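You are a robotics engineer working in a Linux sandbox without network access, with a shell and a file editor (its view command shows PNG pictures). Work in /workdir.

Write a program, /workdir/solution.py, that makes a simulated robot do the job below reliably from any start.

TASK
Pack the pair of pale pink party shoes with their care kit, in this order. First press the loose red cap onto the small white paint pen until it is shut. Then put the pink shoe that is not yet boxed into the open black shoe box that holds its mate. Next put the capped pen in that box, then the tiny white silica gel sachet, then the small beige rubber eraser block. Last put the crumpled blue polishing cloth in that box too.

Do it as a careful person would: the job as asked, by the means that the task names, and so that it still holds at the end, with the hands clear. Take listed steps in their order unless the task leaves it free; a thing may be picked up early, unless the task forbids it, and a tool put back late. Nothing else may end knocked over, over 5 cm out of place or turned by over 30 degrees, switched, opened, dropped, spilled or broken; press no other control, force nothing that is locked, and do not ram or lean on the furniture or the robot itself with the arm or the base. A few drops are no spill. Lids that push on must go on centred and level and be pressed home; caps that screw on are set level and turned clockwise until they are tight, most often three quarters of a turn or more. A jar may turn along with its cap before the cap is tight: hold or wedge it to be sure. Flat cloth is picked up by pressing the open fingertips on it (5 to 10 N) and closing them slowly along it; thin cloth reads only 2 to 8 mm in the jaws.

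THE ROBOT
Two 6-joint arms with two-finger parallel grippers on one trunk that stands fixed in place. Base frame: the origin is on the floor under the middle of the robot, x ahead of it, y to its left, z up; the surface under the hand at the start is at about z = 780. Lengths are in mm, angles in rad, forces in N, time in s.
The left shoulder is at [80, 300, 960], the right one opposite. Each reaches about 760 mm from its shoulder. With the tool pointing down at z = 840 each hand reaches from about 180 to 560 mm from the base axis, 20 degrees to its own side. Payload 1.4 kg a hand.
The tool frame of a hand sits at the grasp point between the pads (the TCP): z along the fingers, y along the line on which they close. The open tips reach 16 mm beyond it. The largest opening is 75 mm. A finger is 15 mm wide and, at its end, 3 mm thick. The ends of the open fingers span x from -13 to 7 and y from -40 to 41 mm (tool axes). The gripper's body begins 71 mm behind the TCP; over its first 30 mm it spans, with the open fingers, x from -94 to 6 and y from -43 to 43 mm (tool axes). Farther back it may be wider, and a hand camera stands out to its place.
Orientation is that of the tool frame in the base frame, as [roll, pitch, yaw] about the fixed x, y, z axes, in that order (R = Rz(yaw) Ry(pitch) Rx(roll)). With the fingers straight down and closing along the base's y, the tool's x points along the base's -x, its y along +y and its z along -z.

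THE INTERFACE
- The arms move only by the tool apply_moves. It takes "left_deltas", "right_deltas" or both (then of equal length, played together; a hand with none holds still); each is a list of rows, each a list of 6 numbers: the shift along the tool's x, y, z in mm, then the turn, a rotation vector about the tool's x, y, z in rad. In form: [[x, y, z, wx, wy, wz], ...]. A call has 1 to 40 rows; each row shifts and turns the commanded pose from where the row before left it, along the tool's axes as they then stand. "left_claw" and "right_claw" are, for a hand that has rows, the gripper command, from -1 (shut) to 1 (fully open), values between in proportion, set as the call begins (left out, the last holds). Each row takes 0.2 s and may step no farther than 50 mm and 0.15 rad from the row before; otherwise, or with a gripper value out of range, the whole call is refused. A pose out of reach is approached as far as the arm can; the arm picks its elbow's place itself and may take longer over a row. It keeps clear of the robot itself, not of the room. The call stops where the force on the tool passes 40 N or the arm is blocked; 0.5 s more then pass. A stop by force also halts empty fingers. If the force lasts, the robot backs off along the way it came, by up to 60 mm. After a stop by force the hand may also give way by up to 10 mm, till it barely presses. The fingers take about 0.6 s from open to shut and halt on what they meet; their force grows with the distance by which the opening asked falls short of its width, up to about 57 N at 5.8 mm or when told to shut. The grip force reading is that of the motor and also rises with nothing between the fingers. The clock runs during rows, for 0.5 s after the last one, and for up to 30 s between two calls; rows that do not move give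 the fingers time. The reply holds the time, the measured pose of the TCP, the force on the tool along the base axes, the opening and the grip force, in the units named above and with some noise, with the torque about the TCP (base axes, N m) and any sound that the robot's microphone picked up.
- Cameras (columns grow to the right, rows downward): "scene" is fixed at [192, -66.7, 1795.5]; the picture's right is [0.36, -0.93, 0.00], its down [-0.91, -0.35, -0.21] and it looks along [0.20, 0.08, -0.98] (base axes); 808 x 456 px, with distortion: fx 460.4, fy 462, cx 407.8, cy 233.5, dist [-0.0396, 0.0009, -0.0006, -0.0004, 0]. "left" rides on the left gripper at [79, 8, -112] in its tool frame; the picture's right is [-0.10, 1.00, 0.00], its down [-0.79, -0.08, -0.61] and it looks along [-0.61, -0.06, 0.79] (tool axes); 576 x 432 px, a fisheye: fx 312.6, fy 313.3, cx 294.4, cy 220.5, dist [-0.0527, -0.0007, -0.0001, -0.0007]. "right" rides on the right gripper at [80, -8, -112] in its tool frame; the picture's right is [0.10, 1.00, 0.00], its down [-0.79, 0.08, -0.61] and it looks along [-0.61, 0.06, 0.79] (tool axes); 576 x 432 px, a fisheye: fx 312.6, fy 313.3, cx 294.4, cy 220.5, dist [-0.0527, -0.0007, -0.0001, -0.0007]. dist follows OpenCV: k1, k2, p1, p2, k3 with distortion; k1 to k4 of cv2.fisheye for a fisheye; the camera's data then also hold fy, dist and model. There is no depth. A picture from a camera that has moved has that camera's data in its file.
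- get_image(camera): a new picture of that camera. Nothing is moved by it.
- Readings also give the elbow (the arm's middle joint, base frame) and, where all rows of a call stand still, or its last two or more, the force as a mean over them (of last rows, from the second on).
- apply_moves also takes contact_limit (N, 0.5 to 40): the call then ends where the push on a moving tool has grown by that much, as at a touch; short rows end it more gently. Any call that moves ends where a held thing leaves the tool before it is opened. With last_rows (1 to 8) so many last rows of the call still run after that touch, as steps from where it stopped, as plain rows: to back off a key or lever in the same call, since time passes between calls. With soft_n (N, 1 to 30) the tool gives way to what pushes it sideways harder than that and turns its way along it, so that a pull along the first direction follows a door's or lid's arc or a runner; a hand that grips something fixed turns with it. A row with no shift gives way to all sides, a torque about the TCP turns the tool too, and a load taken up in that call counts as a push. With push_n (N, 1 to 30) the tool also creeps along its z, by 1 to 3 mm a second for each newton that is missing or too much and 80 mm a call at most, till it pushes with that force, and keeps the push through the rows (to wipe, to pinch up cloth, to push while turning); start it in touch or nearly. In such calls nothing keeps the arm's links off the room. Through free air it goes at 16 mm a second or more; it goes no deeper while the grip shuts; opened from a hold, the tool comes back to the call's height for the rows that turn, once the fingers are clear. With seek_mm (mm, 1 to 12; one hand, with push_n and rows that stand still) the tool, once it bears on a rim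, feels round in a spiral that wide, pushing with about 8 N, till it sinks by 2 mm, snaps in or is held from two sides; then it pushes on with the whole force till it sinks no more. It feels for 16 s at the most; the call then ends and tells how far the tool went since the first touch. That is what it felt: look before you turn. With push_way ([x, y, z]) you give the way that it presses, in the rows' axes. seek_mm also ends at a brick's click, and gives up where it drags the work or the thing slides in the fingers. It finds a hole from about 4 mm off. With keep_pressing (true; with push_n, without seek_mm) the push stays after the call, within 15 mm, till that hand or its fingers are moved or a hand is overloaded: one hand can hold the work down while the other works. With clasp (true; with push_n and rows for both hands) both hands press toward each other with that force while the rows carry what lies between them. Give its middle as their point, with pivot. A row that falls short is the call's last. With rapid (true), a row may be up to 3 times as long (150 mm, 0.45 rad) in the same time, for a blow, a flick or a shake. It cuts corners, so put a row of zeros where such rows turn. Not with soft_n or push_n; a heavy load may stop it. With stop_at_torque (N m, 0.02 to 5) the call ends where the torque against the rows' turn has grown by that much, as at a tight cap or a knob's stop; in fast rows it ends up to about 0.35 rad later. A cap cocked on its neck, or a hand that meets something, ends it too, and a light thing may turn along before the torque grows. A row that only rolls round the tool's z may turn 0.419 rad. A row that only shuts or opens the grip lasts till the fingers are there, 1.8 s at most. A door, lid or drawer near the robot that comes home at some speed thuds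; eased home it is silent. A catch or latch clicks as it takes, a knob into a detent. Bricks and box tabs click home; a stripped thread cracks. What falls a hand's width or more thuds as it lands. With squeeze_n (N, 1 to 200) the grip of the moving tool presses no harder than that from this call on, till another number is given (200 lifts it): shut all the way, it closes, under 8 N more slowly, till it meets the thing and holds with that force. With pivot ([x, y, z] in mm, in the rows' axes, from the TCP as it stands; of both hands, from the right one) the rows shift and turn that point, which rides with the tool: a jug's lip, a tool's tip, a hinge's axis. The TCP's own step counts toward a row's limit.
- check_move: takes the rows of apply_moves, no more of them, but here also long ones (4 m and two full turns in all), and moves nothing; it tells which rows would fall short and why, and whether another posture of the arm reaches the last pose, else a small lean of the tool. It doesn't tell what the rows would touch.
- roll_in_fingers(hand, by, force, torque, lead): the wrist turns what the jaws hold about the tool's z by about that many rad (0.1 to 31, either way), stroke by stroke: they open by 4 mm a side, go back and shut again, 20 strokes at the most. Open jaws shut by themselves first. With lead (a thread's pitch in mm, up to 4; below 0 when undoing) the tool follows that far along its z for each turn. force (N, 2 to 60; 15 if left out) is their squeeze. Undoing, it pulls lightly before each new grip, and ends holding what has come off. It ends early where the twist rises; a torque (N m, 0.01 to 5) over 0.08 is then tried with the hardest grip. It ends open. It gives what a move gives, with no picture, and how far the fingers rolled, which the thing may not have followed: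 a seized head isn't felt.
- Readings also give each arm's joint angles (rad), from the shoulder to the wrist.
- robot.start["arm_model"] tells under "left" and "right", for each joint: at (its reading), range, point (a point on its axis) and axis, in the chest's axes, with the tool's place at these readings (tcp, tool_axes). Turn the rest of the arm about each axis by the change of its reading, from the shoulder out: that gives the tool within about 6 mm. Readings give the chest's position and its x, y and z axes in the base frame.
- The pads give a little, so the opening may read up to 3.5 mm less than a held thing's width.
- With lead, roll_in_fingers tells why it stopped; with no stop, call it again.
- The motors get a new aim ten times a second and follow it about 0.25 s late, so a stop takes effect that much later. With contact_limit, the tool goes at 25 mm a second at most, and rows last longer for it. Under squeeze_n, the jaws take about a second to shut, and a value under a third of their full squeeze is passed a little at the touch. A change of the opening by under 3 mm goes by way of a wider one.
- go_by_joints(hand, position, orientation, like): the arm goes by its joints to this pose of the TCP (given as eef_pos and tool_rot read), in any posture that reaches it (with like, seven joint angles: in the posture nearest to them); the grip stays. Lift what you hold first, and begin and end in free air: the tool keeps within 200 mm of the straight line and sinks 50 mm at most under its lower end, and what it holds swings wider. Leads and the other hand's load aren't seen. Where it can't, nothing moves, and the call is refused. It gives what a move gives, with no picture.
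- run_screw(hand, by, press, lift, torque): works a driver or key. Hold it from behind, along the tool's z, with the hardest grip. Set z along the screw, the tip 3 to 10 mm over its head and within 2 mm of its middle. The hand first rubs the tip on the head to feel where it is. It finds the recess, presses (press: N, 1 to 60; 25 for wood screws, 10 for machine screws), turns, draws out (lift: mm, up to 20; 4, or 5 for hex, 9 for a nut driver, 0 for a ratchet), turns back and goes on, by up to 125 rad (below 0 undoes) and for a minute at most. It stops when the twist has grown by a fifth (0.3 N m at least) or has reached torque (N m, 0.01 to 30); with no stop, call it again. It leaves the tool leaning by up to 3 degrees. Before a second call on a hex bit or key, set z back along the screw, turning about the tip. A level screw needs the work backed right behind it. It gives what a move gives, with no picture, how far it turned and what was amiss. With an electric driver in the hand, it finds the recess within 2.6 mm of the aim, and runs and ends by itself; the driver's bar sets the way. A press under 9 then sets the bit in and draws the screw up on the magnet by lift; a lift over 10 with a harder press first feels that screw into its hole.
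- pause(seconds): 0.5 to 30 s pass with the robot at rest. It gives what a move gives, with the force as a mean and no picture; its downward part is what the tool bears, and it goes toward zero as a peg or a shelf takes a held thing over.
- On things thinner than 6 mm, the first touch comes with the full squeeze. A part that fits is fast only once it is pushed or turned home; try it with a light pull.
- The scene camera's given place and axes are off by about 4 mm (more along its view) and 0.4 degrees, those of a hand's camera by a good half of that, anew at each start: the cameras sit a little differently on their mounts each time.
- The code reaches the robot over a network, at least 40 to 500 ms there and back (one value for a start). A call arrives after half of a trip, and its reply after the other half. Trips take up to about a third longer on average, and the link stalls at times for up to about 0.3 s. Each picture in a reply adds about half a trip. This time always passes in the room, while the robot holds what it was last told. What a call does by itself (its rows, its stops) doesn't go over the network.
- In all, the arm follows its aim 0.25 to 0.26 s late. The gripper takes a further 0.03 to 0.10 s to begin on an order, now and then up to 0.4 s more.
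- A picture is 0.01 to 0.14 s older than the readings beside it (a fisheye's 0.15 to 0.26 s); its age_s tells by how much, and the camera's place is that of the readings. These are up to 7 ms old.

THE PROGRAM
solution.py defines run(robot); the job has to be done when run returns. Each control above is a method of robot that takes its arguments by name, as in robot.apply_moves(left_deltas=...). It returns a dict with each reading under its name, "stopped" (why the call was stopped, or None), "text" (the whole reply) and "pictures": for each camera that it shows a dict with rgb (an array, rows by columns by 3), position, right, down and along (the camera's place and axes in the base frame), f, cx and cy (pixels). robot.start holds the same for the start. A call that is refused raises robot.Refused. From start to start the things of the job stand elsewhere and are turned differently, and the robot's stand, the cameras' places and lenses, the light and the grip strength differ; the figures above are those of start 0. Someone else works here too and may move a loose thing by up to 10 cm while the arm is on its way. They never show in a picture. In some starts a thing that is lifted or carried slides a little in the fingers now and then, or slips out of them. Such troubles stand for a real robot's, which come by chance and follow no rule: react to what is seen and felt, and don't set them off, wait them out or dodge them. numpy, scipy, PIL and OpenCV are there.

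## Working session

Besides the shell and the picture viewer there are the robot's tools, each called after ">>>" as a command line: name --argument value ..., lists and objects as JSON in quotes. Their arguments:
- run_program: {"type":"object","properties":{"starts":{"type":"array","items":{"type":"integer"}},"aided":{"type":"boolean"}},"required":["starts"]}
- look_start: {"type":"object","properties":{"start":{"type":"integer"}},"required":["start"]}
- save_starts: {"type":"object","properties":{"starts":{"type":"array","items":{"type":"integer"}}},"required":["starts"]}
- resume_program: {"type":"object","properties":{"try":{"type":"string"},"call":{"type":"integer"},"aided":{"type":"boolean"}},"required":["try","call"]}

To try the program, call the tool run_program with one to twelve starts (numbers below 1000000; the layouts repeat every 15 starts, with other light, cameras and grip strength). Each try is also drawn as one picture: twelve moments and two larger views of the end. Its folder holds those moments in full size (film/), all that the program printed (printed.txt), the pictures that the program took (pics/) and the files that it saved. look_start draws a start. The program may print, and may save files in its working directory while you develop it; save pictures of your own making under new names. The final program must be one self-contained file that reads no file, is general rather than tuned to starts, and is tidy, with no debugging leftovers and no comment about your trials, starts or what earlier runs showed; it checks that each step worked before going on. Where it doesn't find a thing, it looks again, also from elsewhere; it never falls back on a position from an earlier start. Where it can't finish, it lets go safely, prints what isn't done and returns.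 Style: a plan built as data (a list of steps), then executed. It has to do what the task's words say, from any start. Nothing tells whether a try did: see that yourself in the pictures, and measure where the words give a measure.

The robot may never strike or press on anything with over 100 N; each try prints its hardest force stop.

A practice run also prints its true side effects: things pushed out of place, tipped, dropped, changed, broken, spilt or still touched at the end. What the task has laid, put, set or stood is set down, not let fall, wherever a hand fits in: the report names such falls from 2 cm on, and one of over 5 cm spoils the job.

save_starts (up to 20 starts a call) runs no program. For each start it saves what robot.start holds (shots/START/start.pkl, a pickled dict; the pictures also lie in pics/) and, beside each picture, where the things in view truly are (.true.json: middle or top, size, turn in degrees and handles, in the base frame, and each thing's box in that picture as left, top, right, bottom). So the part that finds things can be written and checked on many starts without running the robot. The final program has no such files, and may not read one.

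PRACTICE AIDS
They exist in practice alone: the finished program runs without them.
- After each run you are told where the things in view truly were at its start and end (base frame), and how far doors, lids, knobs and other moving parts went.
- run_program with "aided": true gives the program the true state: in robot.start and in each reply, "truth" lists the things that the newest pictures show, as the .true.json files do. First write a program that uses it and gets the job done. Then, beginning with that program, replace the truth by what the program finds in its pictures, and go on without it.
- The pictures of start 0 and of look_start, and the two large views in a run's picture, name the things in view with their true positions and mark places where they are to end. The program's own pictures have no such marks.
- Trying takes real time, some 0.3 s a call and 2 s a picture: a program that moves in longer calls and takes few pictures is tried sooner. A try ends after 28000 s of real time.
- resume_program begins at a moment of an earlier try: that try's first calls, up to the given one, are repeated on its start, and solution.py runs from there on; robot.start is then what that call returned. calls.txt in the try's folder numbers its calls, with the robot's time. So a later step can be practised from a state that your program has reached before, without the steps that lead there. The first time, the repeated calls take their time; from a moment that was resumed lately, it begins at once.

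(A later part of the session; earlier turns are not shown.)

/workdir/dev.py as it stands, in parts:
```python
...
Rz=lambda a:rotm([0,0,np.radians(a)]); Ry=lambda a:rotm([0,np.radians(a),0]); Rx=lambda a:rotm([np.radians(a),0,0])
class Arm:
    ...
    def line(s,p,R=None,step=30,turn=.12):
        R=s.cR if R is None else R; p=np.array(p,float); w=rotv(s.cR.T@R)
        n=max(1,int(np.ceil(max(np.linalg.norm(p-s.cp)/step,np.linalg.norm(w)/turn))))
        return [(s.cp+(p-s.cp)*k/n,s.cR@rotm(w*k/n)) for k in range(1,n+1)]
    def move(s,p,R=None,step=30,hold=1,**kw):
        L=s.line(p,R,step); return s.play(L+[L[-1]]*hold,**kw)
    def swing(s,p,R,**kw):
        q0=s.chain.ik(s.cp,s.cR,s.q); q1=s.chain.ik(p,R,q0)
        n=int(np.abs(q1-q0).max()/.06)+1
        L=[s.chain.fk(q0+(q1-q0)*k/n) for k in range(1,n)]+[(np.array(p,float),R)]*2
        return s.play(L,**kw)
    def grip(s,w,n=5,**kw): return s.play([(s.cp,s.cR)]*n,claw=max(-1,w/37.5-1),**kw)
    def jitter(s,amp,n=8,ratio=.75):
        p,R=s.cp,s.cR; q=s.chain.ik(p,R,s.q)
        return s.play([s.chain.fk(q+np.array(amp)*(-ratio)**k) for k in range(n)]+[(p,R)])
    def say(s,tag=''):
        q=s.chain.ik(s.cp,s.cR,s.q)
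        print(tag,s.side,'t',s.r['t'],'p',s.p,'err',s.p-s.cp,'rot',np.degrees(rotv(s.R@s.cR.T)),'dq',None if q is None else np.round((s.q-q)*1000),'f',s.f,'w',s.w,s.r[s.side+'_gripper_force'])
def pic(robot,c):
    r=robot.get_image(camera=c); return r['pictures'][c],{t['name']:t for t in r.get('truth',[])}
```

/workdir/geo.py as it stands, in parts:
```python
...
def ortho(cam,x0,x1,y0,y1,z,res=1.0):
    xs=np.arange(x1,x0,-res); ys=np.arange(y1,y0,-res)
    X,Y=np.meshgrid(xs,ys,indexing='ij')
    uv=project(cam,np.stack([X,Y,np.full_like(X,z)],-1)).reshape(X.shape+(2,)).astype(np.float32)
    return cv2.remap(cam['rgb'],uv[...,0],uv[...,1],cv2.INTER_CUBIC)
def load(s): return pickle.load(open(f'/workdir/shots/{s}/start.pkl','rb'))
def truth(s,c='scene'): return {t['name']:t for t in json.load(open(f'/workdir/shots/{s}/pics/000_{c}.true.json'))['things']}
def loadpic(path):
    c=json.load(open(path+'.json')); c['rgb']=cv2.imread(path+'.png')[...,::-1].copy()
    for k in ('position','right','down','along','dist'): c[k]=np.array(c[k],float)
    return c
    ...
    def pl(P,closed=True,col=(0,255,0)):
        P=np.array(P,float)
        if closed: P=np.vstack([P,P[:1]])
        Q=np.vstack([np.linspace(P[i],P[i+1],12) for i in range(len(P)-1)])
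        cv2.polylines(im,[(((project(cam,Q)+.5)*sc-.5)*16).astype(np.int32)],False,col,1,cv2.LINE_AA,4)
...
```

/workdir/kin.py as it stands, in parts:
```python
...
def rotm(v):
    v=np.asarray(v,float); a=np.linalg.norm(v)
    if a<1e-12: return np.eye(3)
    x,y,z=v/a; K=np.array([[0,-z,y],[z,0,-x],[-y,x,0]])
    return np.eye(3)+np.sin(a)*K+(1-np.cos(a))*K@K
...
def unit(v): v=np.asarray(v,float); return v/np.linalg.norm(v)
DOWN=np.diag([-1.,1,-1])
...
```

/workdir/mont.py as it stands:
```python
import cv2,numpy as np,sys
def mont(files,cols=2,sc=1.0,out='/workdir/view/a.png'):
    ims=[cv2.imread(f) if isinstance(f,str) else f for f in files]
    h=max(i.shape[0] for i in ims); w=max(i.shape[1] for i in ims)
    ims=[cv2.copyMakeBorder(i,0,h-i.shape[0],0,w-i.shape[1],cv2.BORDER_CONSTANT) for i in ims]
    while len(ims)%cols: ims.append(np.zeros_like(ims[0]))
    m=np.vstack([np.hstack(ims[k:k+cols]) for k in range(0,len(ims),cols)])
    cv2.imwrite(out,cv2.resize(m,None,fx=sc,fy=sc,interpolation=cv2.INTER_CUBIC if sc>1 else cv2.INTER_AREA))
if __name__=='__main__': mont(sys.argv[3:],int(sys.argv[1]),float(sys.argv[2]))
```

>>> save_starts --starts '[40,41,42,43,44,45,46,47,48,49,50,51,52,53,54,55,56,57,58,59]'

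```text
shots/40: start.pkl, pics/000_scene.true.json, pics/000_right.true.json, pics/000_left.true.json
shots/41: start.pkl, pics/000_scene.true.json, pics/000_right.true.json, pics/000_left.true.json
shots/42: start.pkl, pics/000_scene.true.json, pics/000_right.true.json, pics/000_left.true.json
shots/43: start.pkl, pics/000_scene.true.json, pics/000_right.true.json, pics/000_left.true.json
shots/44: start.pkl, pics/000_scene.true.json, pics/000_right.true.json, pics/000_left.true.json
shots/45: start.pkl, pics/000_scene.true.json, pics/000_right.true.json, pics/000_left.true.json
shots/46: start.pkl, pics/000_scene.true.json, pics/000_right.true.json, pics/000_left.true.json
shots/47: start.pkl, pics/000_scene.true.json, pics/000_right.true.json, pics/000_left.true.json
shots/48: start.pkl, pics/000_scene.true.json, pics/000_right.true.json, pics/000_left.true.json
shots/49: start.pkl, pics/000_scene.true.json, pics/000_right.true.json, pics/000_left.true.json
shots/50: start.pkl, pics/000_scene.true.json, pics/000_right.true.json, pics/000_left.true.json
shots/51: start.pkl, pics/000_scene.true.json, pics/000_right.true.json, pics/000_left.true.json
shots/52: start.pkl, pics/000_scene.true.json, pics/000_right.true.json, pics/000_left.true.json
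shots/53: start.pkl, pics/000_scene.true.json, pics/000_right.true.json, pics/000_left.true.json
shots/54: start.pkl, pics/000_scene.true.json, pics/000_right.true.json, pics/000_left.true.json
shots/55: start.pkl, pics/000_scene.true.json, pics/000_right.true.json, pics/000_left.true.json
shots/56: start.pkl, pics/000_scene.true.json, pics/000_right.true.json, pics/000_left.true.json
shots/57: start.pkl, pics/000_scene.true.json, pics/000_right.true.json, pics/000_left.true.json
shots/58: start.pkl, pics/000_scene.true.json, pics/000_right.true.json, pics/000_left.true.json
shots/59: start.pkl, pics/000_scene.true.json, pics/000_right.true.json, pics/000_left.true.json
```

```bash
cd /workdir; cat > /tmp/c.py <<'E'
import sys; sys.path.insert(0,'/workdir')
from geo import *
from mont import mont
np.set_printoptions(precision=2,suppress=True,linewidth=200)
ims=[];S=[]
for s in range(60):
    d=load(s); cam=d['pictures']['scene']; T=truth(s)
    o=ortho(cam,250.,650.,50.,380.,783.,1.)
    ims.append(o[...,::-1])
    Lg=np.log(o.astype(float)+4); F=np.dstack([Lg[...,0]-Lg[...,1],Lg[...,1]-Lg[...,2],Lg.mean(2)])
    m=(F[...,2]>np.percentile(F[...,2],45))
    t=np.median(F[m],0); S.append(t)
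    print(s,t,np.round(cam['position']),cam['f'],cam['rgb'].shape,d['pictures']['left']['f'],d['pictures']['left']['cx'],[n for n in ['paint pen','right party shoe','open shoe box','silica gel sachet','crepe eraser','polishing cloth'] if n not in T])
mont(ims[20:60],8,.62)
E
python3 /tmp/c.py
```

```text
0 [0.3  0.23 4.99] [ 192.  -67. 1796.] 460.4 (456, 808, 3) 312.6 294.4 []
1 [0.18 0.17 4.94] [ 223.  -40. 1836.] 444.3 (456, 808, 3) 312.6 294.4 []
2 [0.29 0.24 4.8 ] [ 476.  -60. 1851.] 425.5 (456, 808, 3) 312.6 294.4 []
3 [0.23 0.18 4.88] [ -65.   27. 2103.] 598.5 (456, 808, 3) 312.6 294.4 []
4 [0.27 0.28 4.95] [ 507. -194. 1821.] 366.1 (456, 808, 3) 312.6 294.4 []
5 [0.26 0.2  5.07] [ 315. -132. 1832.] 402.0 (456, 808, 3) 312.6 294.4 []
6 [0.28 0.26 4.95] [ 203.   94. 1828.] 390.3 (456, 808, 3) 312.6 294.4 []
7 [0.26 0.21 5.03] [ 173.  107. 1809.] 413.2 (456, 808, 3) 312.6 294.4 []
8 [0.32 0.32 4.98] [ 260.  -29. 1836.] 517.3 (456, 808, 3) 312.6 294.4 []
9 [0.21 0.18 4.84] [ 315.  150. 1819.] 480.3 (456, 808, 3) 312.6 294.4 []
10 [0.26 0.18 4.97] [ 237.  -34. 1831.] 462.4 (456, 808, 3) 312.6 294.4 []
11 [0.31 0.25 4.9 ] [ 238.   -5. 1831.] 472.8 (456, 808, 3) 312.6 294.4 []
12 [0.25 0.19 4.88] [ 638. -192. 1798.] 427.8 (456, 808, 3) 312.6 294.4 []
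13 [0.3  0.23 4.86] [ 231.   39. 1845.] 359.3 (456, 808, 3) 312.6 294.4 []
14 [0.25 0.22 4.88] [ 674.  -29. 1819.] 423.4 (456, 808, 3) 312.6 294.4 []
15 [0.23 0.17 4.98] [ 246.  111. 1804.] 419.2 (456, 808, 3) 312.6 294.4 []
16 [0.21 0.19 5.05] [ 210. -118. 1825.] 424.2 (456, 808, 3) 312.6 294.4 []
17 [0.26 0.22 4.93] [ 293.  -10. 1841.] 440.9 (456, 808, 3) 312.6 294.4 []
18 [0.29 0.24 4.92] [ 131.   38. 1801.] 420.8 (456, 808, 3) 312.6 294.4 []
19 [0.19 0.15 4.95] [ 425.  -99. 1844.] 442.4 (456, 808, 3) 312.6 294.4 []
20 [0.24 0.19 4.93] [ 381. -270. 1801.] 477.2 (456, 808, 3) 312.6 294.4 []
21 [0.28 0.24 4.84] [ 200.    3. 1834.] 420.5 (456, 808, 3) 312.6 294.4 []
22 [0.23 0.22 4.81] [ 305.  127. 1831.] 422.1 (456, 808, 3) 312.6 294.4 []
23 [0.24 0.2  4.87] [  99.  -63. 2157.] 598.5 (456, 808, 3) 312.6 294.4 []
24 [0.3  0.24 4.92] [  88.   20. 1773.] 463.0 (456, 808, 3) 312.6 294.4 []
25 [0.22 0.16 4.77] [ 119.  126. 1789.] 423.1 (456, 808, 3) 312.6 294.4 []
26 [0.18 0.15 4.95] [ 318.  184. 1821.] 463.3 (456, 808, 3) 312.6 294.4 []
27 [0.29 0.25 4.86] [ 266. -191. 1824.] 407.9 (456, 808, 3) 312.6 294.4 []
28 [0.27 0.24 4.98] [ 261.  -42. 2202.] 509.4 (456, 808, 3) 312.6 294.4 []
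29 [0.29 0.24 4.94] [ 577. -125. 1834.] 423.5 (456, 808, 3) 312.6 294.4 []
30 [0.21 0.18 5.06] [ 186. -160. 1781.] 444.9 (456, 808, 3) 312.6 294.4 []
31 [0.32 0.24 5.02] [ 248.   -7. 1841.] 441.3 (456, 808, 3) 312.6 294.4 []
32 [0.29 0.25 4.97] [ 247.  -13. 1831.] 443.9 (456, 808, 3) 312.6 294.4 []
33 [0.22 0.14 4.88] [ 162.   56. 1810.] 409.0 (456, 808, 3) 312.6 294.4 []
34 [0.24 0.19 5.02] [ 739.  -57. 1779.] 452.1 (456, 808, 3) 312.6 294.4 []
35 [0.24 0.2  5.05] [ 327.   27. 1849.] 405.1 (456, 808, 3) 312.6 294.4 []
36 [0.23 0.25 4.88] [ 344.  332. 2160.] 598.5 (456, 808, 3) 312.6 294.4 []
37 [0.26 0.23 4.96] [ 247.  122. 1823.] 420.9 (456, 808, 3) 312.6 294.4 []
38 [0.26 0.2  5.05] [ 301.  186. 1819.] 466.3 (456, 808, 3) 312.6 294.4 []
39 [0.21 0.16 4.93] [ 186.   77. 1804.] 422.1 (456, 808, 3) 312.6 294.4 []
40 [0.24 0.19 4.83] [ 174. -175. 1797.] 467.6 (456, 808, 3) 312.6 294.4 []
41 [0.3  0.29 4.91] [ 308. -134. 1832.] 456.7 (456, 808, 3) 312.6 294.4 []
42 [0.29 0.28 4.88] [ 312.   -1. 1852.] 387.2 (456, 808, 3) 312.6 294.4 []
43 [0.21 0.13 4.97] [ 163.  -12. 1831.] 419.2 (456, 808, 3) 312.6 294.4 []
44 [0.29 0.25 5.09] [ 406.  -68. 1861.] 427.4 (456, 808, 3) 312.6 294.4 []
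45 [0.19 0.15 4.92] [ 310.   14. 1820.] 422.8 (456, 808, 3) 312.6 294.4 []
46 [0.23 0.17 4.88] [  70.   80. 1786.] 431.1 (456, 808, 3) 312.6 294.4 []
47 [0.25 0.18 5.08] [ 323.   -8. 1845.] 439.3 (456, 808, 3) 312.6 294.4 []
48 [0.26 0.22 4.93] [ 376.  284. 1797.] 598.5 (456, 808, 3) 312.6 294.4 []
49 [0.28 0.24 4.86] [ 362.  -76. 1845.] 375.4 (456, 808, 3) 312.6 294.4 []
50 [0.18 0.1  5.  ] [ 223.   -8. 1831.] 467.5 (456, 808, 3) 312.6 294.4 []
51 [0.24 0.18 4.95] [ 128.  -11. 1814.] 450.7 (456, 808, 3) 312.6 294.4 []
52 [0.23 0.19 5.02] [ 194.  188. 1800.] 443.7 (456, 808, 3) 312.6 294.4 []
53 [0.24 0.2  4.87] [ 249.   35. 1833.] 404.3 (456, 808, 3) 312.6 294.4 []
54 [0.26 0.24 4.87] [ 101.  -92. 1774.] 478.5 (456, 808, 3) 312.6 294.4 []
55 [0.28 0.26 4.95] [ 173.   65. 1813.] 414.2 (456, 808, 3) 312.6 294.4 []
56 [0.26 0.22 4.85] [  88.   62. 1785.] 405.0 (456, 808, 3) 312.6 294.4 []
57 [0.19 0.13 4.96] [ 488. -173. 1833.] 338.9 (456, 808, 3) 312.6 294.4 []
58 [0.26 0.19 4.94] [ 273.   42. 1851.] 336.3 (456, 808, 3) 312.6 294.4 []
59 [0.26 0.21 5.1 ] [ 517. -269. 1806.] 428.7 (456, 808, 3) 312.6 294.4 []
```

View /workdir/view/a.png

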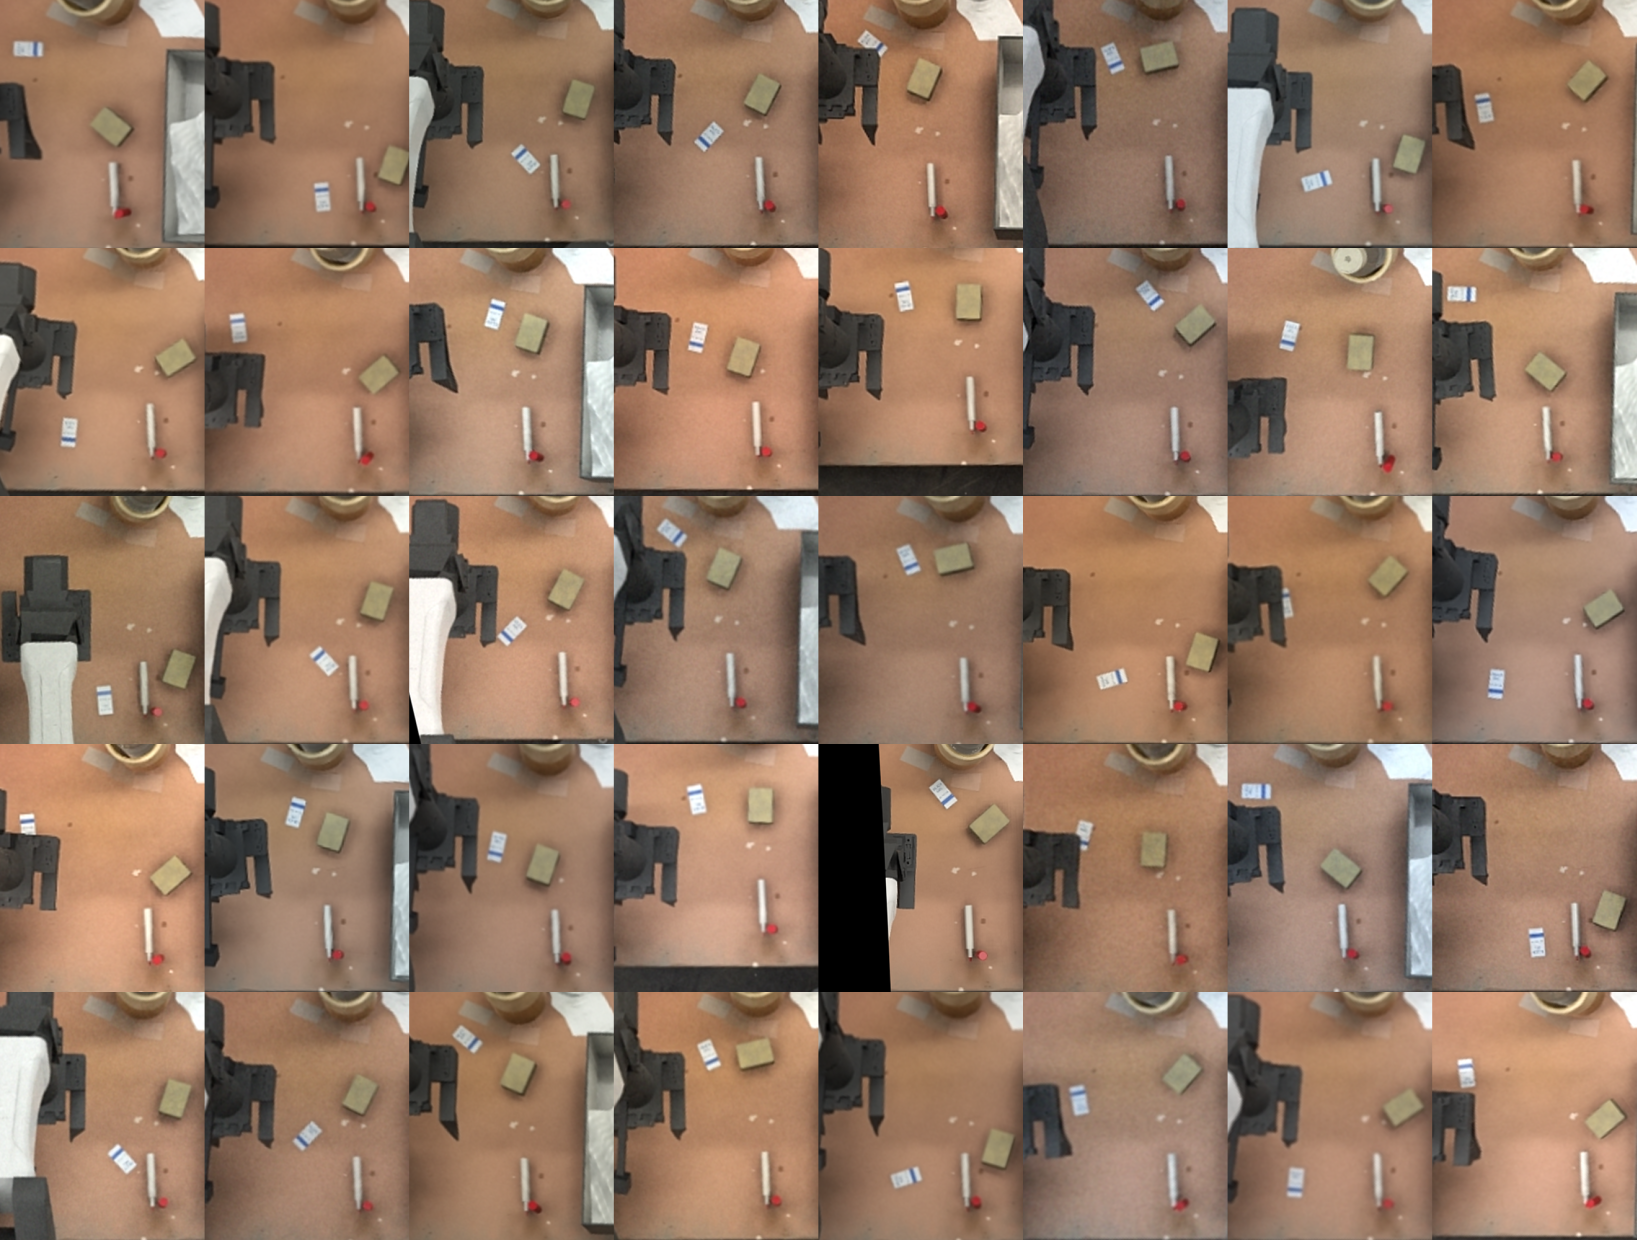

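```bash
cd /workdir; cat > /tmp/c.py <<'E'
import sys; sys.path.insert(0,'/workdir')
from geo import *
from mont import mont
ims=[]
for cam in [load(13)['pictures']['scene'],load(50)['pictures']['scene'],loadpic('runs/002_start1/pics/035_left'),load(41)['pictures']['left']]:
    o=ortho(cam,220.,820.,-350.,350.,783.,1.7)
    Lg=np.log(cv2.GaussianBlur(o.astype(np.float32),(0,0),.7)+6); F=np.dstack([Lg[...,0]-Lg[...,1],Lg[...,1]-Lg[...,2],Lg.mean(2)])
    m=(F[...,2]>4.5)&(F[...,0]>.1)&(F[...,0]<.45)&(F[...,1]>.03)&(F[...,1]<.45)
    t=np.median(F[m],0); D=F-t; print(t)
    ims+=[o[...,::-1]]+[cv2.applyColorMap(np.clip(128+D[...,k]*s,0,255).astype(np.uint8),cv2.COLORMAP_TURBO) for k,s in((0,400),(1,400),(2,128))]
mont(ims,4,1)
E
python3 /tmp/c.py
```

```text
[0.27463675 0.20597053 4.855785  ]
[0.17499256 0.08810282 4.9446583 ]
[0.26788664 0.20616913 4.8491993 ]
[0.25894952 0.24852729 4.8826523 ]
```

View /workdir/view/a.png

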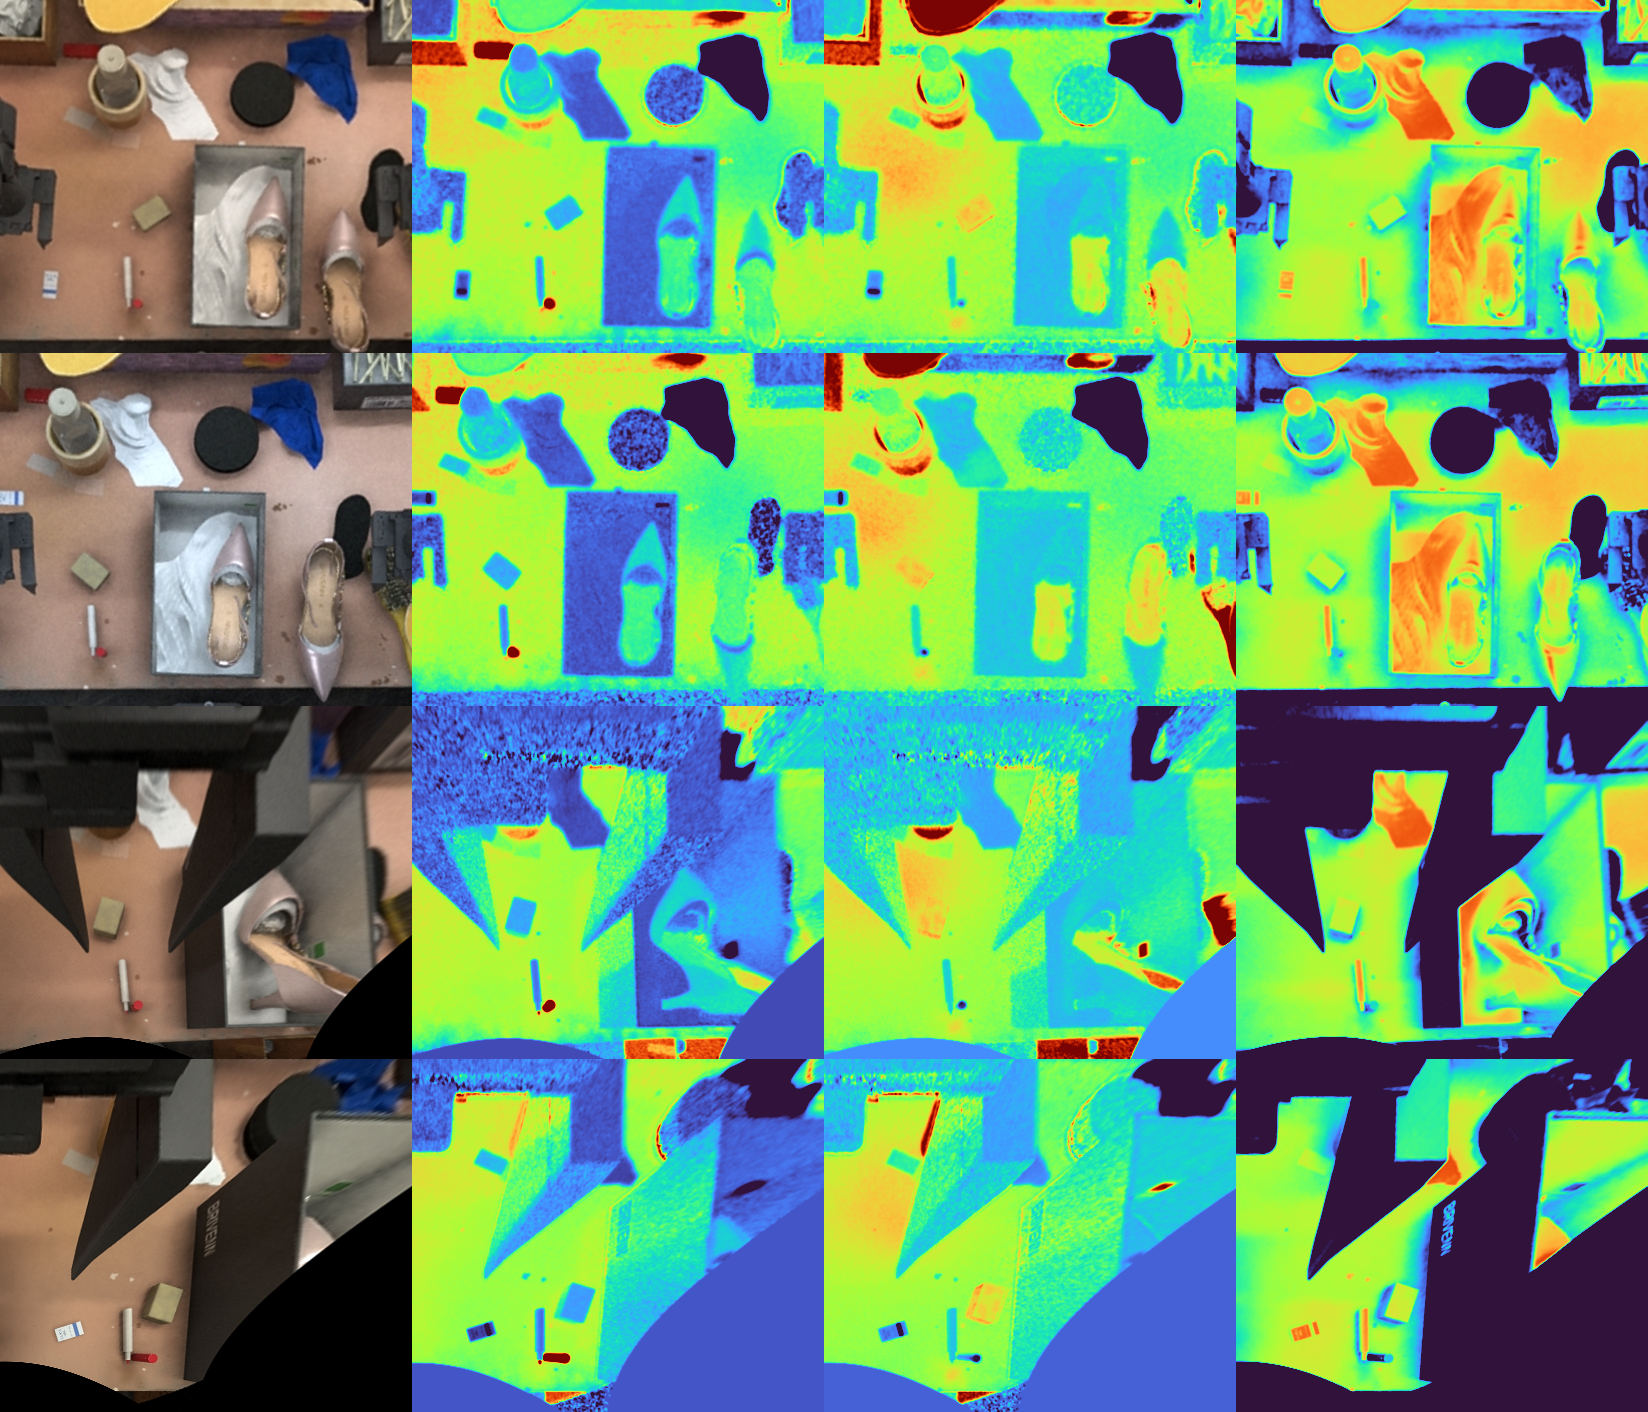

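```bash
cd /workdir; cat > vis.py <<'E'
import numpy as np, cv2
from kin import unit, rotm
TABLE=780.
def ramp(x,lo,hi): return np.clip((x-lo)/(hi-lo),0,1)
class View:
    def __init__(s,pic):
        s.pos=np.array(pic['position'],float); s.axes=np.array([pic['right'],pic['down'],pic['along']],float)
        s.f=np.array([pic['f'],pic['fy']]); s.c=np.array([pic['cx'],pic['cy']]); s.k=np.array(pic['dist'],float); s.fish=pic['model']=='fisheye'
        s.rgb=cv2.GaussianBlur(np.asarray(pic['rgb'],np.float32),(0,0),.6)
        g=np.log(s.rgb+6); t=np.dstack([g[...,0]-g[...,1],g[...,1]-g[...,2],g.mean(2)])
        m=(t[...,2]>4.3)&(t[...,0]>.12)&(t[...,0]<.42)&(t[...,1]>.04)&(t[...,1]<.42)
        s.ref=np.median(t[m],0); s.tone=(t-s.ref).astype(np.float32)
    def pixels(s,P):
        q=(np.asarray(P,float)-s.pos)@s.axes.T; k=s.k
        if s.fish:
            r=np.hypot(q[...,0],q[...,1]); th=np.arctan2(r,q[...,2]); t2=th*th
            xy=q[...,:2]*(th*(1+t2*(k[0]+t2*(k[1]+t2*(k[2]+t2*k[3]))))/np.maximum(r,1e-9))[...,None]
        else:
            x,y=q[...,0]/q[...,2],q[...,1]/q[...,2]; r2=x*x+y*y; g=1+r2*(k[0]+r2*(k[1]+r2*k[4]))
            xy=np.stack([x*g+2*k[2]*x*y+k[3]*(r2+2*x*x),y*g+k[2]*(r2+2*y*y)+2*k[3]*x*y],-1)
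        return xy*s.f+s.c
    def rays(s,uv):
        xy=((np.asarray(uv,float)-s.c)/s.f).reshape(-1,1,2)
        xy=(cv2.fisheye.undistortPoints(xy,np.eye(3),s.k) if s.fish else cv2.undistortPoints(xy,np.eye(3),s.k)).reshape(-1,2)
        d=np.c_[xy,np.ones(len(xy))]@s.axes
        return d/np.linalg.norm(d,axis=1)[:,None]
    def at_height(s,uv,z):
        d=s.rays(uv); return s.pos+d*((z-s.pos[2])/d[:,2])[:,None]
    def sample(s,img,uv,border=0):
        uv=np.asarray(uv,np.float32); shape=uv.shape[:-1]
        m=uv.reshape(-1,shape[-1],2)
        out=cv2.remap(img,m[...,0],m[...,1],cv2.INTER_LINEAR,borderMode=cv2.BORDER_CONSTANT,borderValue=(border,)*4)
        return out.reshape(shape+img.shape[2:])
    def plan(s,img,centre,half,z,res):
        g=np.arange(-half,half+.1,res); X,Y=np.meshgrid(centre[0]+g,centre[1]+g,indexing='ij')
        P=np.stack([X,Y,np.full_like(X,z)],-1)
        return s.sample(img,s.pixels(P)),P
    def white(s): a,b,v=cv2.split(s.tone); return ramp(-a,.06,.17)*ramp(-b,-.02,.05)*ramp(v,-.25,.05)
    def red(s): return ramp(s.tone[...,0],.25,.6)*ramp(s.rgb[...,0]-s.rgb[...,1],12,25)
def match(view,maps,parts,centre,half,z,res,angles):
    """parts: (map index, weight, u0,u1,v half width)"""
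    plans=[view.plan(m,centre,half,z,res) for m in maps]; P=plans[0][1]
    n=int(max(np.hypot(max(abs(p[2]),abs(p[3])),p[4]) for p in parts)/res)+2; g=np.arange(-n,n+1)*res; X,Y=np.meshgrid(g,g,indexing='ij')
    best=(-9,)
    for an in angles:
        U,V=X*np.cos(an)+Y*np.sin(an),-X*np.sin(an)+Y*np.cos(an); K=np.zeros((len(maps),)+X.shape,np.float32)
        for i,w,u0,u1,h in parts:
            k=ramp(U-u0,-res/2,res/2)*ramp(u1-U,-res/2,res/2)*ramp(h-abs(V),-res/2,res/2); K[i]+=w*k/k.sum()
        S=sum(cv2.filter2D(pl[0],-1,k,borderType=cv2.BORDER_CONSTANT) for pl,k in zip(plans,K))
        j=np.unravel_index(S.argmax(),S.shape)
        if S[j]>best[0]: best=(float(S[j]),P[j],an)
    return best
PEN=[(0,1.4,-45.5,24.5,6),(0,.18,24.5,38.5,4),(0,-1.6,-53,52,13),(1,.08,39,45,1.5)]
def find_pen(view,centre,half):
    maps=[view.white(),view.red()]
    sc,p,an=match(view,maps,PEN,centre,half+55,786,2,np.radians(np.arange(0,360,6)))
    sc,p,an=match(view,maps,PEN,p,62,786,.6,an+np.radians(np.arange(-4,4.1,.7)))
    return sc,p,an
def outline(view,p0,p1,r,n=12):
    a=unit(p1-p0); w=view.pos-p0; e1=w-(w@a)*a; D=np.linalg.norm(e1); e1/=D; e2=np.cross(a,e1); f=np.arccos(min(1,r/D))
    ring=lambda p,ph: p+r*(np.cos(ph)[:,None]*e1+np.sin(ph)[:,None]*e2)
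    t=np.linspace(0,1,n); line=p0+t[:,None]*(p1-p0)
    far1=(view.pos-p1)@a>0; far0=(view.pos-p0)@a<0
    return np.vstack([ring(line,np.full(n,f)),ring(p1,np.linspace(f,2*np.pi-f if far1 else -f,n)),ring(line[::-1],np.full(n,-f)),ring(p0,np.linspace(-f,f-2*np.pi if far0 else f,n))])
def draw(view,P,box,ss=4):
    x0,y0,x1,y1=box; m=np.zeros(((y1-y0)*ss,(x1-x0)*ss),np.uint8)
    cv2.fillPoly(m,[np.round((((view.pixels(P)-[x0,y0])+.5)*ss-.5)*16).astype(np.int32)],255,cv2.LINE_8,4)
    return cv2.resize(m,(x1-x0,y1-y0),interpolation=cv2.INTER_AREA)/255.
def find_cap(view,centre,half,free=False):
    from scipy.optimize import minimize
    red=view.red(); n,lab,st,cen=cv2.connectedComponentsWithStats((red>.5).astype(np.uint8))
    c=[(st[i,4],i) for i in range(1,n) if np.linalg.norm(view.at_height(cen[i],796)[0,:2]-centre[:2])<half]
    i=max(c)[1]; p=view.at_height(cen[i],796)[0]; x,y,w,h=st[i,:4]
    box=(max(x-10,0),max(y-10,0),min(x+w+10,red.shape[1]),min(y+h+10,red.shape[0])); tgt=red[box[1]:box[3],box[0]:box[2]]
    ray=unit(p-view.pos)
    pos=lambda x:p+[x[0],x[1],0]+(ray*x[2]*5 if free else 0)
    cost=lambda x:((draw(view,outline(view,pos(x)-[0,0,16],pos(x)+[0,0,16],7),box)-tgt)**2).sum()/tgt.sum()
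    k=3 if free else 2
    r=minimize(cost,np.zeros(k),method='Nelder-Mead',options=dict(initial_simplex=np.vstack([np.zeros(k),np.eye(k)*1.5]),xatol=.03,fatol=1e-4))
    return 1-r.fun,pos(r.x)
E
python3 - <<'E'
import sys; sys.path.insert(0,'/workdir')
from geo import *; from vis import *
import time
np.set_printoptions(precision=1,suppress=True)
for s in range(0,60,4):
    d=load(s); T=truth(s); t=time.time()
    for c in('scene','left'):
        v=View(d['pictures'][c]); sc,p,an=find_pen(v,np.array([400,180.]),120); s2,q=find_cap(v,p,80,c=='left')
        print(s,c,round(sc,2),p-T['paint pen']['centre'],round(np.degrees(an),1),'cap',round(s2,2),q-T['paint pen']['centre']-[-35,-17,10],end='   ')
    print(round(time.time()-t,1))
E
cat > solution.py <<'E'
import sys; sys.path.insert(0,'/workdir')
from dev import *; from vis import *
J=[.014,.016,.016,.02,.02,.02]
def run(robot):
    L=Arm(robot,'left'); R=Arm(robot,'right')
    v=View(robot.start['pictures']['scene']); sc,p,an=find_pen(v,np.array([400,180.]),120); _,cap=find_cap(v,p,80)
    L.move([400,290,930],DOWN)
    for h in(90,45,20):
        L.move(p+[0,0,10+h],Rz(np.degrees(an)+180)@DOWN,claw=-.1); L.jitter(J); L.say('pen')
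        c,T=pic(robot,'left'); sc,p,an=find_pen(View(c),p,25); print(sc,p,np.degrees(an),T.get('paint pen'))
    L.move(p+[0,0,25],Rz(np.degrees(an)+180)@DOWN)
    L.move(p+[0,0,-6],step=3,contact_limit=5); L.say('touch'); pic(robot,'left')
    L.grip(0,6); L.say('shut'); pic(robot,'left')
    L.move(L.cp+[0,0,60],step=10); L.say('up');c,T=pic(robot,'left'); print(T.get('paint pen'),T.get('pen cap'))
    L.move([430,290,930]);
    RC=Rz(np.degrees(np.arctan2(cap[1]+300,cap[0]-60)))@Ry(-25)@DOWN
    R.move([400,-300,960],DOWN); R.swing(cap+[0,0,170],RC,claw=-.1)
    for h in(100,60,35):
        R.move(cap+[0,0,12+h]); R.jitter(J); R.say('cap')
        c,T=pic(robot,'right'); sc,cap=find_cap(View(c),cap,30); print(sc,cap,find_cap(View(c),cap,30,True),T.get('pen cap'))
    R.move(cap+[0,0,12]+RC[:,0]*3,step=8); R.jitter(J); R.say('at'); pic(robot,'right')
    R.grip(0,8,squeeze_n=20); R.grip(0,3,squeeze_n=200); R.say('shut'); c,T=pic(robot,'right'); print(T.get('pen cap'))
    R.move(R.cp+[0,0,150]); c,T=pic(robot,'right'); print(T.get('pen cap')); R.say('up')
    M=np.array([410,170,950.]); az,el,sl,sr,th=245,36,30,-65,25
    a=Rz(az)@Ry(-el)@[1,0,0]
    fr=lambda sp: rotm(a*np.radians(sp))@unit(np.cross(a,[0,0,1.]))
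    y=fr(sl); RL=np.c_[a,y,np.cross(a,y)]; y=fr(sr); RR=np.c_[np.cross(y,-a),y,-a]@Ry(-th)
    R.swing(M+130*a,RR); L.swing(M-45*a-10*RL[:,2],RL); L.jitter(J); L.say('mate')
    for d in(90,48):
        R.move(M+d*a); R.jitter(J); R.say('mate')
        pic(robot,'left'); c,T=pic(robot,'right'); print(T.get('paint pen'),T.get('pen cap'))
    pic(robot,'scene')
E
```

```text
0 scene 0.8 [-1.6  9.4  0. ] 182.3 cap 0.9 [-1.9  9.2  0. ]   0 left 0.97 [-10.8   8.    0. ] 177.4 cap 0.93 [-13.3  -2.6 -20.7]   1.0
4 scene 0.79 [-8.2  8.   0. ] 183.4 cap 0.82 [-9.1  7.8  0. ]   4 left 0.94 [ 5.  -2.6  0. ] 181.6 cap 0.95 [  4.6 -19.3 -18.5]   0.8
8 scene 0.83 [-0.2 -0.6  0. ] 182.3 cap 0.97 [-0.8 -0.5  0. ]   8 left 0.92 [9.2 6.2 0. ] 180.9 cap 0.94 [ 10.6 -20.8 -32.4]   0.7
12 scene 0.84 [-1.6  0.8  0. ] 184.1 cap 0.93 [-0.9  0.2  0. ]   12 left 0.92 [-5.6 17.4  0. ] 174.9 cap 0.94 [ -8.8  -0.3 -29. ]   0.8
16 scene 0.79 [4.4 3.4 0. ] 182.3 cap 0.74 [4.  2.1 0. ]   16 left 0.94 [ 1.2 -3.2  0. ] 184.8 cap 0.94 [  2.2 -15.2 -10.4]   0.9
20 scene 0.83 [-0.2  6.8  0. ] 184.1 cap 0.78 [-1.7  6.4  0. ]   20 left 0.97 [-8.8  5.4  0. ] 178.1 cap 0.94 [-11.   -2.  -15.6]   0.8
24 scene 0.84 [-4.2  9.4  0. ] 182.3 cap 0.9 [-4.3  9.3  0. ]   24 left 0.95 [ 7.2 -2.6  0. ] 180.9 cap 0.92 [  6.2 -13.5 -17.2]   0.8
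28 scene 0.77 [ 8.4 -1.2  0. ] 182.3 cap 0.88 [ 9.3 -1.   0. ]   28 left 0.91 [ 11.8 -10.6   0. ] 181.6 cap 0.93 [ 12.1 -22.7 -11.6]   0.9
32 scene 0.82 [ 1.8 -3.8  0. ] 182.3 cap 0.92 [ 1.6 -3.6  0. ]   32 left 0.93 [ 5.8 -0.6  0. ] 178.8 cap 0.93 [  9.9 -18.1 -21.8]   0.8
36 scene 0.85 [-6.8 10.2  0. ] 182.3 cap -0.63 [-6.5 11.3  0. ]   36 left 0.94 [-8.2  0.8  0. ] 185.5 cap 0.85 [ -7.6 -13.7 -12.2]   0.8
40 scene 0.79 [-0.8  5.4  0. ] 182.3 cap 0.78 [-1.8  5.3  0. ]   40 left 0.95 [-5.   1.4  0. ] 182.3 cap 0.93 [ -5.5  -9.7 -11.5]   0.9
44 scene 0.82 [-4.8  2.2  0. ] 181.6 cap 0.89 [-6.3  2.2  0. ]   44 left 0.91 [  6.4 -12.6   0. ] 182.3 cap 0.95 [  6.7 -20.   -6.4]   0.9
48 scene 0.9 [ 0.4 -0.6  0. ] 182.3 cap -0.03 [ 0.5 -1.1  0. ]   48 left 0.95 [-0.2 -5.2  0. ] 184.8 cap 0.92 [  0.4 -17.1  -9.9]   1.0Traceback (most recent call last):
  File "<stdin>", line 8, in <module>
  File "/workdir/vis.py", line 73, in find_cap
    i=max(c)[1]; p=view.at_height(cen[i],796)[0]; x,y,w,h=st[i,:4]
      ~~~^^^
ValueError: max() iterable argument is empty
```

>>> run_program --starts '[1]' --aided true

```text
start 1: the program ran to its end; ended at 70 s after 49 calls; force stops 0; side effects: touch pen/cap is still touched; picture: runs/006_start1/film.png
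truly, at the start (base frame, mm): paint pen middle [345.0, 138.0, 786.0], turned -88.0 degrees; right party shoe middle [365.0, -221.0, 834.0], turned -103.0 degrees; open shoe box top [411.0, -57.0, 783.0], turned -92.0 degrees; silica gel sachet middle [495.0, 233.0, 781.0], turned -103.0 degrees; crepe eraser middle [462.0, 158.0, 788.0], turned -18.0 degrees; polishing cloth middle [700.0, -207.0, 788.0], its own corners [[702.0, -128.0, 803.0], [617.0, -239.0, 781.0], [664.0, -252.0, 791.0], [763.0, -201.0, 799.0]], 94% lying open; shoe brush middle [372.0, -378.0, 796.0], turned 20.0 degrees; hollow toe form middle [417.0, -233.0, 801.0], turned -103.0 degrees; ankle strap middle [295.0, -227.0, 841.0]; pink right shoe ankle chain middle [328.0, -181.0, 827.0], turned to 0.0 degrees (shut -70.0, open 70.0); foam half insole middle [503.0, -296.0, 784.0], its own corners [[454.0, -263.0, 784.0], [434.0, -300.0, 784.0], [555.0, -331.0, 784.0], [569.0, -293.0, 784.0]], 100% lying open; worn insole middle [398.0, -413.0, 790.0], its own corners [[316.0, -395.0, 793.0], [298.0, -439.0, 790.0], [489.0, -403.0, 791.0], [494.0, -385.0, 786.0]], 100% lying open; short end of the ankle strap middle [270.0, -186.0, 866.0]; suede brush middle [464.0, -436.0, 790.0], turned 16.0 degrees; pink left shoe ankle chain middle [355.0, -119.0, 831.0], turned to 0.0 degrees (shut -70.0, open 70.0); ankle strap middle [336.0, -109.0, 847.0]
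truly, at the end (base frame, mm): paint pen middle [345.0, 138.0, 786.0], turned -88.0 degrees; right party shoe middle [365.0, -221.0, 834.0], turned -103.0 degrees; open shoe box top [412.0, -57.0, 783.0], turned -92.0 degrees; silica gel sachet middle [495.0, 233.0, 781.0], turned -103.0 degrees; crepe eraser middle [462.0, 158.0, 788.0], turned -18.0 degrees; polishing cloth middle [700.0, -207.0, 788.0], its own corners [[702.0, -128.0, 803.0], [617.0, -239.0, 781.0], [664.0, -252.0, 791.0], [763.0, -201.0, 799.0]], 94% lying open; pen cap middle [390.0, 141.0, 978.0], turned -163.0 degrees; bottle cap middle [653.0, 147.0, 936.0], turned -90.0 degrees; short end of the ankle strap middle [306.0, -69.0, 870.0]; screw-cap cleaner bottle middle [653.0, 147.0, 863.0], turned -90.0 degrees; masking tape middle [653.0, 149.0, 840.0], turned -90.0 degrees; shoe box middle [412.0, -57.0, 822.0], turned -92.0 degrees; tissue paper middle [391.0, -53.0, 794.0], its own corners [[278.0, 28.0, 811.0], [274.0, -133.0, 784.0], [537.0, -140.0, 784.0], [449.0, 25.0, 843.0]], 93% lying open; packing tape middle [653.0, 150.0, 801.0], turned -90.0 degrees; left party shoe middle [404.0, -94.0, 838.0], turned -97.0 degrees; ankle strap middle [336.0, -108.0, 847.0]
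truly, parts that move: pink right shoe ankle chain turns from -70 (shut) to 70 (open) degrees: 0 at the start, 0 to 0 on the way, 0 at the end; pink left shoe ankle chain turns from -70 (shut) to 70 (open) degrees: 0 at the start, 0 to 0 on the way, 0 at the end
812.0]}
cap right t 35.6 p [315.4 111.5 869.8] err [0.43 0.41 1.8 ] rot [ 0.04 -0.12  0.13] dq [ 0. -0. -4.  3.  0. -4.] f [1.1 1.7 0.4] w 34.0 0.0
0.9432761328793164 [314.66 114.61 796.  ] (np.float64(0.9524503226148401), array([316.39, 118.42, 791.39])) {'name': 'pen cap', 'centre': [310.0, 121.0, 796.0], 'size': [16.0, 14.0, 32.0], 'yaw': -90.0, 'tilt': 0, 'foot_top_z': [780.0, 812.0]}
cap right t 39.1 p [315.  114.3 842.9] err [ 0.34 -0.31 -0.1 ] rot [-0.02  0.11 -0.02] dq [-2.  2. -4.  4. -2. -1.] f [-3.7 -4.1  0.1] w 34.0 0.1
0.9496555123128189 [315.58 115.81 796.  ] (np.float64(0.9595939737778152), array([316.67, 118.17, 793.74])) {'name': 'pen cap', 'centre': [310.0, 121.0, 796.0], 'size': [16.0, 14.0, 32.0], 'yaw': -90.0, 'tilt': 0, 'foot_top_z': [780.0, 812.0]}
at right t 43.4 p [313.9 113.1 804.9] err [-0.31 -0.37 -1.83] rot [-0.02  0.11 -0.02] dq [-0.  4.  2. -5. -0.  1.] f [ 1.5  2.2 -0.5] w 34.0 0.1
shut right t 48.5 p [313.6 112.1 804.4] err [-0.61 -1.37 -2.33] rot [-0.38  0.19 -0.01] dq [-0.  4.  0.  1. -0. -1.] f [-0.9 -1.4 -0.8] w 12.8 56.6
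{'name': 'pen cap', 'centre': [311.0, 120.0, 796.0], 'size': [16.0, 14.0, 32.0], 'yaw': -90.0, 'tilt': 0, 'foot_top_z': [780.0, 812.0]}
{'name': 'pen cap', 'centre': [313.0, 122.0, 938.0], 'size': [16.0, 14.0, 32.0], 'yaw': -90.0, 'tilt': 1, 'foot_top_z': [922.0, 954.0]}
up right t 50.4 p [315.1 112.  947.2] err [ 0.89 -1.47 -9.53] rot [-0.75  0.46  0.07] dq [ -4.  14.  14. -10.  -1.  -4.] f [ 0.9 -0.6 -2.6] w 12.8 57.2
mate left t 62.1 p [423.1 208.  930.8] err [ 0.09 -1.72  0.24] rot [-0.22  0.31 -0.3 ] dq [ 4.  5. -7.  7. -2. -2.] f [-0.3 -0.3 -0.6] w 0.0 43.4
mate right t 65.6 p [ 376.5  103.9 1001.9] err [-2.73 -0.11 -1.  ] rot [-0.12  0.1   0.29] dq [ 3. -3.  6.  1. -2. -0.] f [-2.4 -2.7  0.4] w 12.8 57.2
{'name': 'paint pen', 'centre': [345.0, 138.0, 786.0], 'size': [12.0, 12.0, 91.0], 'yaw': -88.0, 'tilt': 90, 'foot_top_z': [779.0, 793.0]} {'name': 'pen cap', 'centre': [373.0, 110.0, 1005.0], 'size': [16.0, 14.0, 32.0], 'yaw': -163.0, 'tilt': 54, 'foot_top_z': [987.0, 1022.0]}
mate right t 69.3 p [392.6 136.1 976. ] err [-0.99  1.29 -2.21] rot [-0.12  0.1   0.18] dq [ 2.  6. -1. -0. -1. -0.] f [ 1.5  2.1 -0.2] w 12.8 57.0
{'name': 'paint pen', 'centre': [345.0, 138.0, 786.0], 'size': [12.0, 12.0, 91.0], 'yaw': -88.0, 'tilt': 90, 'foot_top_z': [779.0, 793.0]} {'name': 'pen cap', 'centre': [390.0, 141.0, 978.0], 'size': [16.0, 14.0, 32.0], 'yaw': -163.0, 'tilt': 54, 'foot_top_z': [960.0, 996.0]}
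```

```bash
cd /workdir; cut -c1-260 runs/006_start1/printed.txt | head -14; python3 mont.py 3 .95 $(ls runs/006_start1/pics/*_{left,right}.png | grep -v /000 | sort | sed -n '3,6p;9,12p;15,16p')
```

```text
pen left t 6.2 p [342.1 139.5 886.8] err [-0.7 -0.1  0.8] rot [-0.03 -0.   -0.19] dq [ 3. -1. -1.  3.  0. -3.] f [-0.2  0.2  0.1] w 34.0 0.0
0.9868826866149902 [344.  139.4 786. ] 184.1 {'name': 'paint pen', 'centre': [345.0, 138.0, 786.0], 'size': [12.0, 12.0, 91.0], 'yaw': -88.0, 'tilt': 90, 'foot_top_z': [779.0, 793.0]}
pen left t 10.1 p [342.4 139.5 840.2] err [-1.6  0.1 -0.8] rot [ 0.19  0.3  -0.11] dq [2. 2. 1. 4. 0. 1.] f [-2.7  0.9 -0.8] w 34.0 0.1
0.9958305954933167 [344.4 140.4 786. ] 184.8 {'name': 'paint pen', 'centre': [345.0, 138.0, 786.0], 'size': [12.0, 12.0, 91.0], 'yaw': -88.0, 'tilt': 90, 'foot_top_z': [779.0, 793.0]}
pen left t 13.9 p [344.2 140.7 816.5] err [-0.2  0.3  0.5] rot [ 0.09  0.01 -0.18] dq [-1.  0. -2.  3.  2. -3.] f [-0.7  0.1 -0.7] w 34.0 0.1
0.8015954494476318 [345.6 138.8 786. ] 184.1 {'name': 'paint pen', 'centre': [345.0, 138.0, 786.0], 'size': [12.0, 12.0, 91.0], 'yaw': -88.0, 'tilt': 90, 'foot_top_z': [779.0, 793.0]}
  STOP stopped in row 2 (left hand): the force on the tool changed by as much as was asked; the commanded pose now lies on the row's line, as far along as the tool got
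touch left t 16.3 p [344.3 139.7 811.3] err [0. 0. 0.] rot [0. 0. 0.] dq [-0.  1. -0.  0.  1.  1.] f [-0.7  1.   0.3] w 34.0 0.0
shut left t 18.4 p [344.5 139.7 811.7] err [0.2 0.  0.4] rot [0.11 0.01 0.06] dq [-0.  1. -1.  2.  1.  1.] f [-2.7  1.3 -0.4] w 0.0 43.8
up left t 20.4 p [344.  141.  867.2] err [-0.3  1.3 -4.1] rot [0.36 0.6  0.11] dq [-4. 12. -1. -2.  1. -1.] f [-1.8  0.7 -2.7] w 0.0 44.0
{'name': 'paint pen', 'centre': [345.0, 138.0, 786.0], 'size': [12.0, 12.0, 91.0], 'yaw': -88.0, 'tilt': 90, 'foot_top_z': [779.0, 793.0]} {'name': 'pen cap', 'centre': [310.0, 121.0, 796.0], 'size': [16.0, 14.0, 32.0], 'yaw': -90.0, 'tilt': 0, 'foot_top_z': [
cap right t 31.9 p [306.8 122.6 907.1] err [-0.5  -1.22 -0.9 ] rot [-0.4   0.14 -0.1 ] dq [ 1.  2. -2.  7.  2.  2.] f [-3.2 -6.4 -2.6] w 34.0 0.0
0.932123714926841 [314.97 111.09 796.  ] (np.float64(0.9507645641238602), array([317.06, 114.21, 790.15])) {'name': 'pen cap', 'centre': [310.0, 121.0, 796.0], 'size': [16.0, 14.0, 32.0], 'yaw': -90.0, 'tilt': 0, 'foot_top_z': [780.0, 812.0]}
cap right t 35.6 p [315.4 111.5 869.8] err [0.43 0.41 1.8 ] rot [ 0.04 -0.12  0.13] dq [ 0. -0. -4.  3.  0. -4.] f [1.1 1.7 0.4] w 34.0 0.0
```

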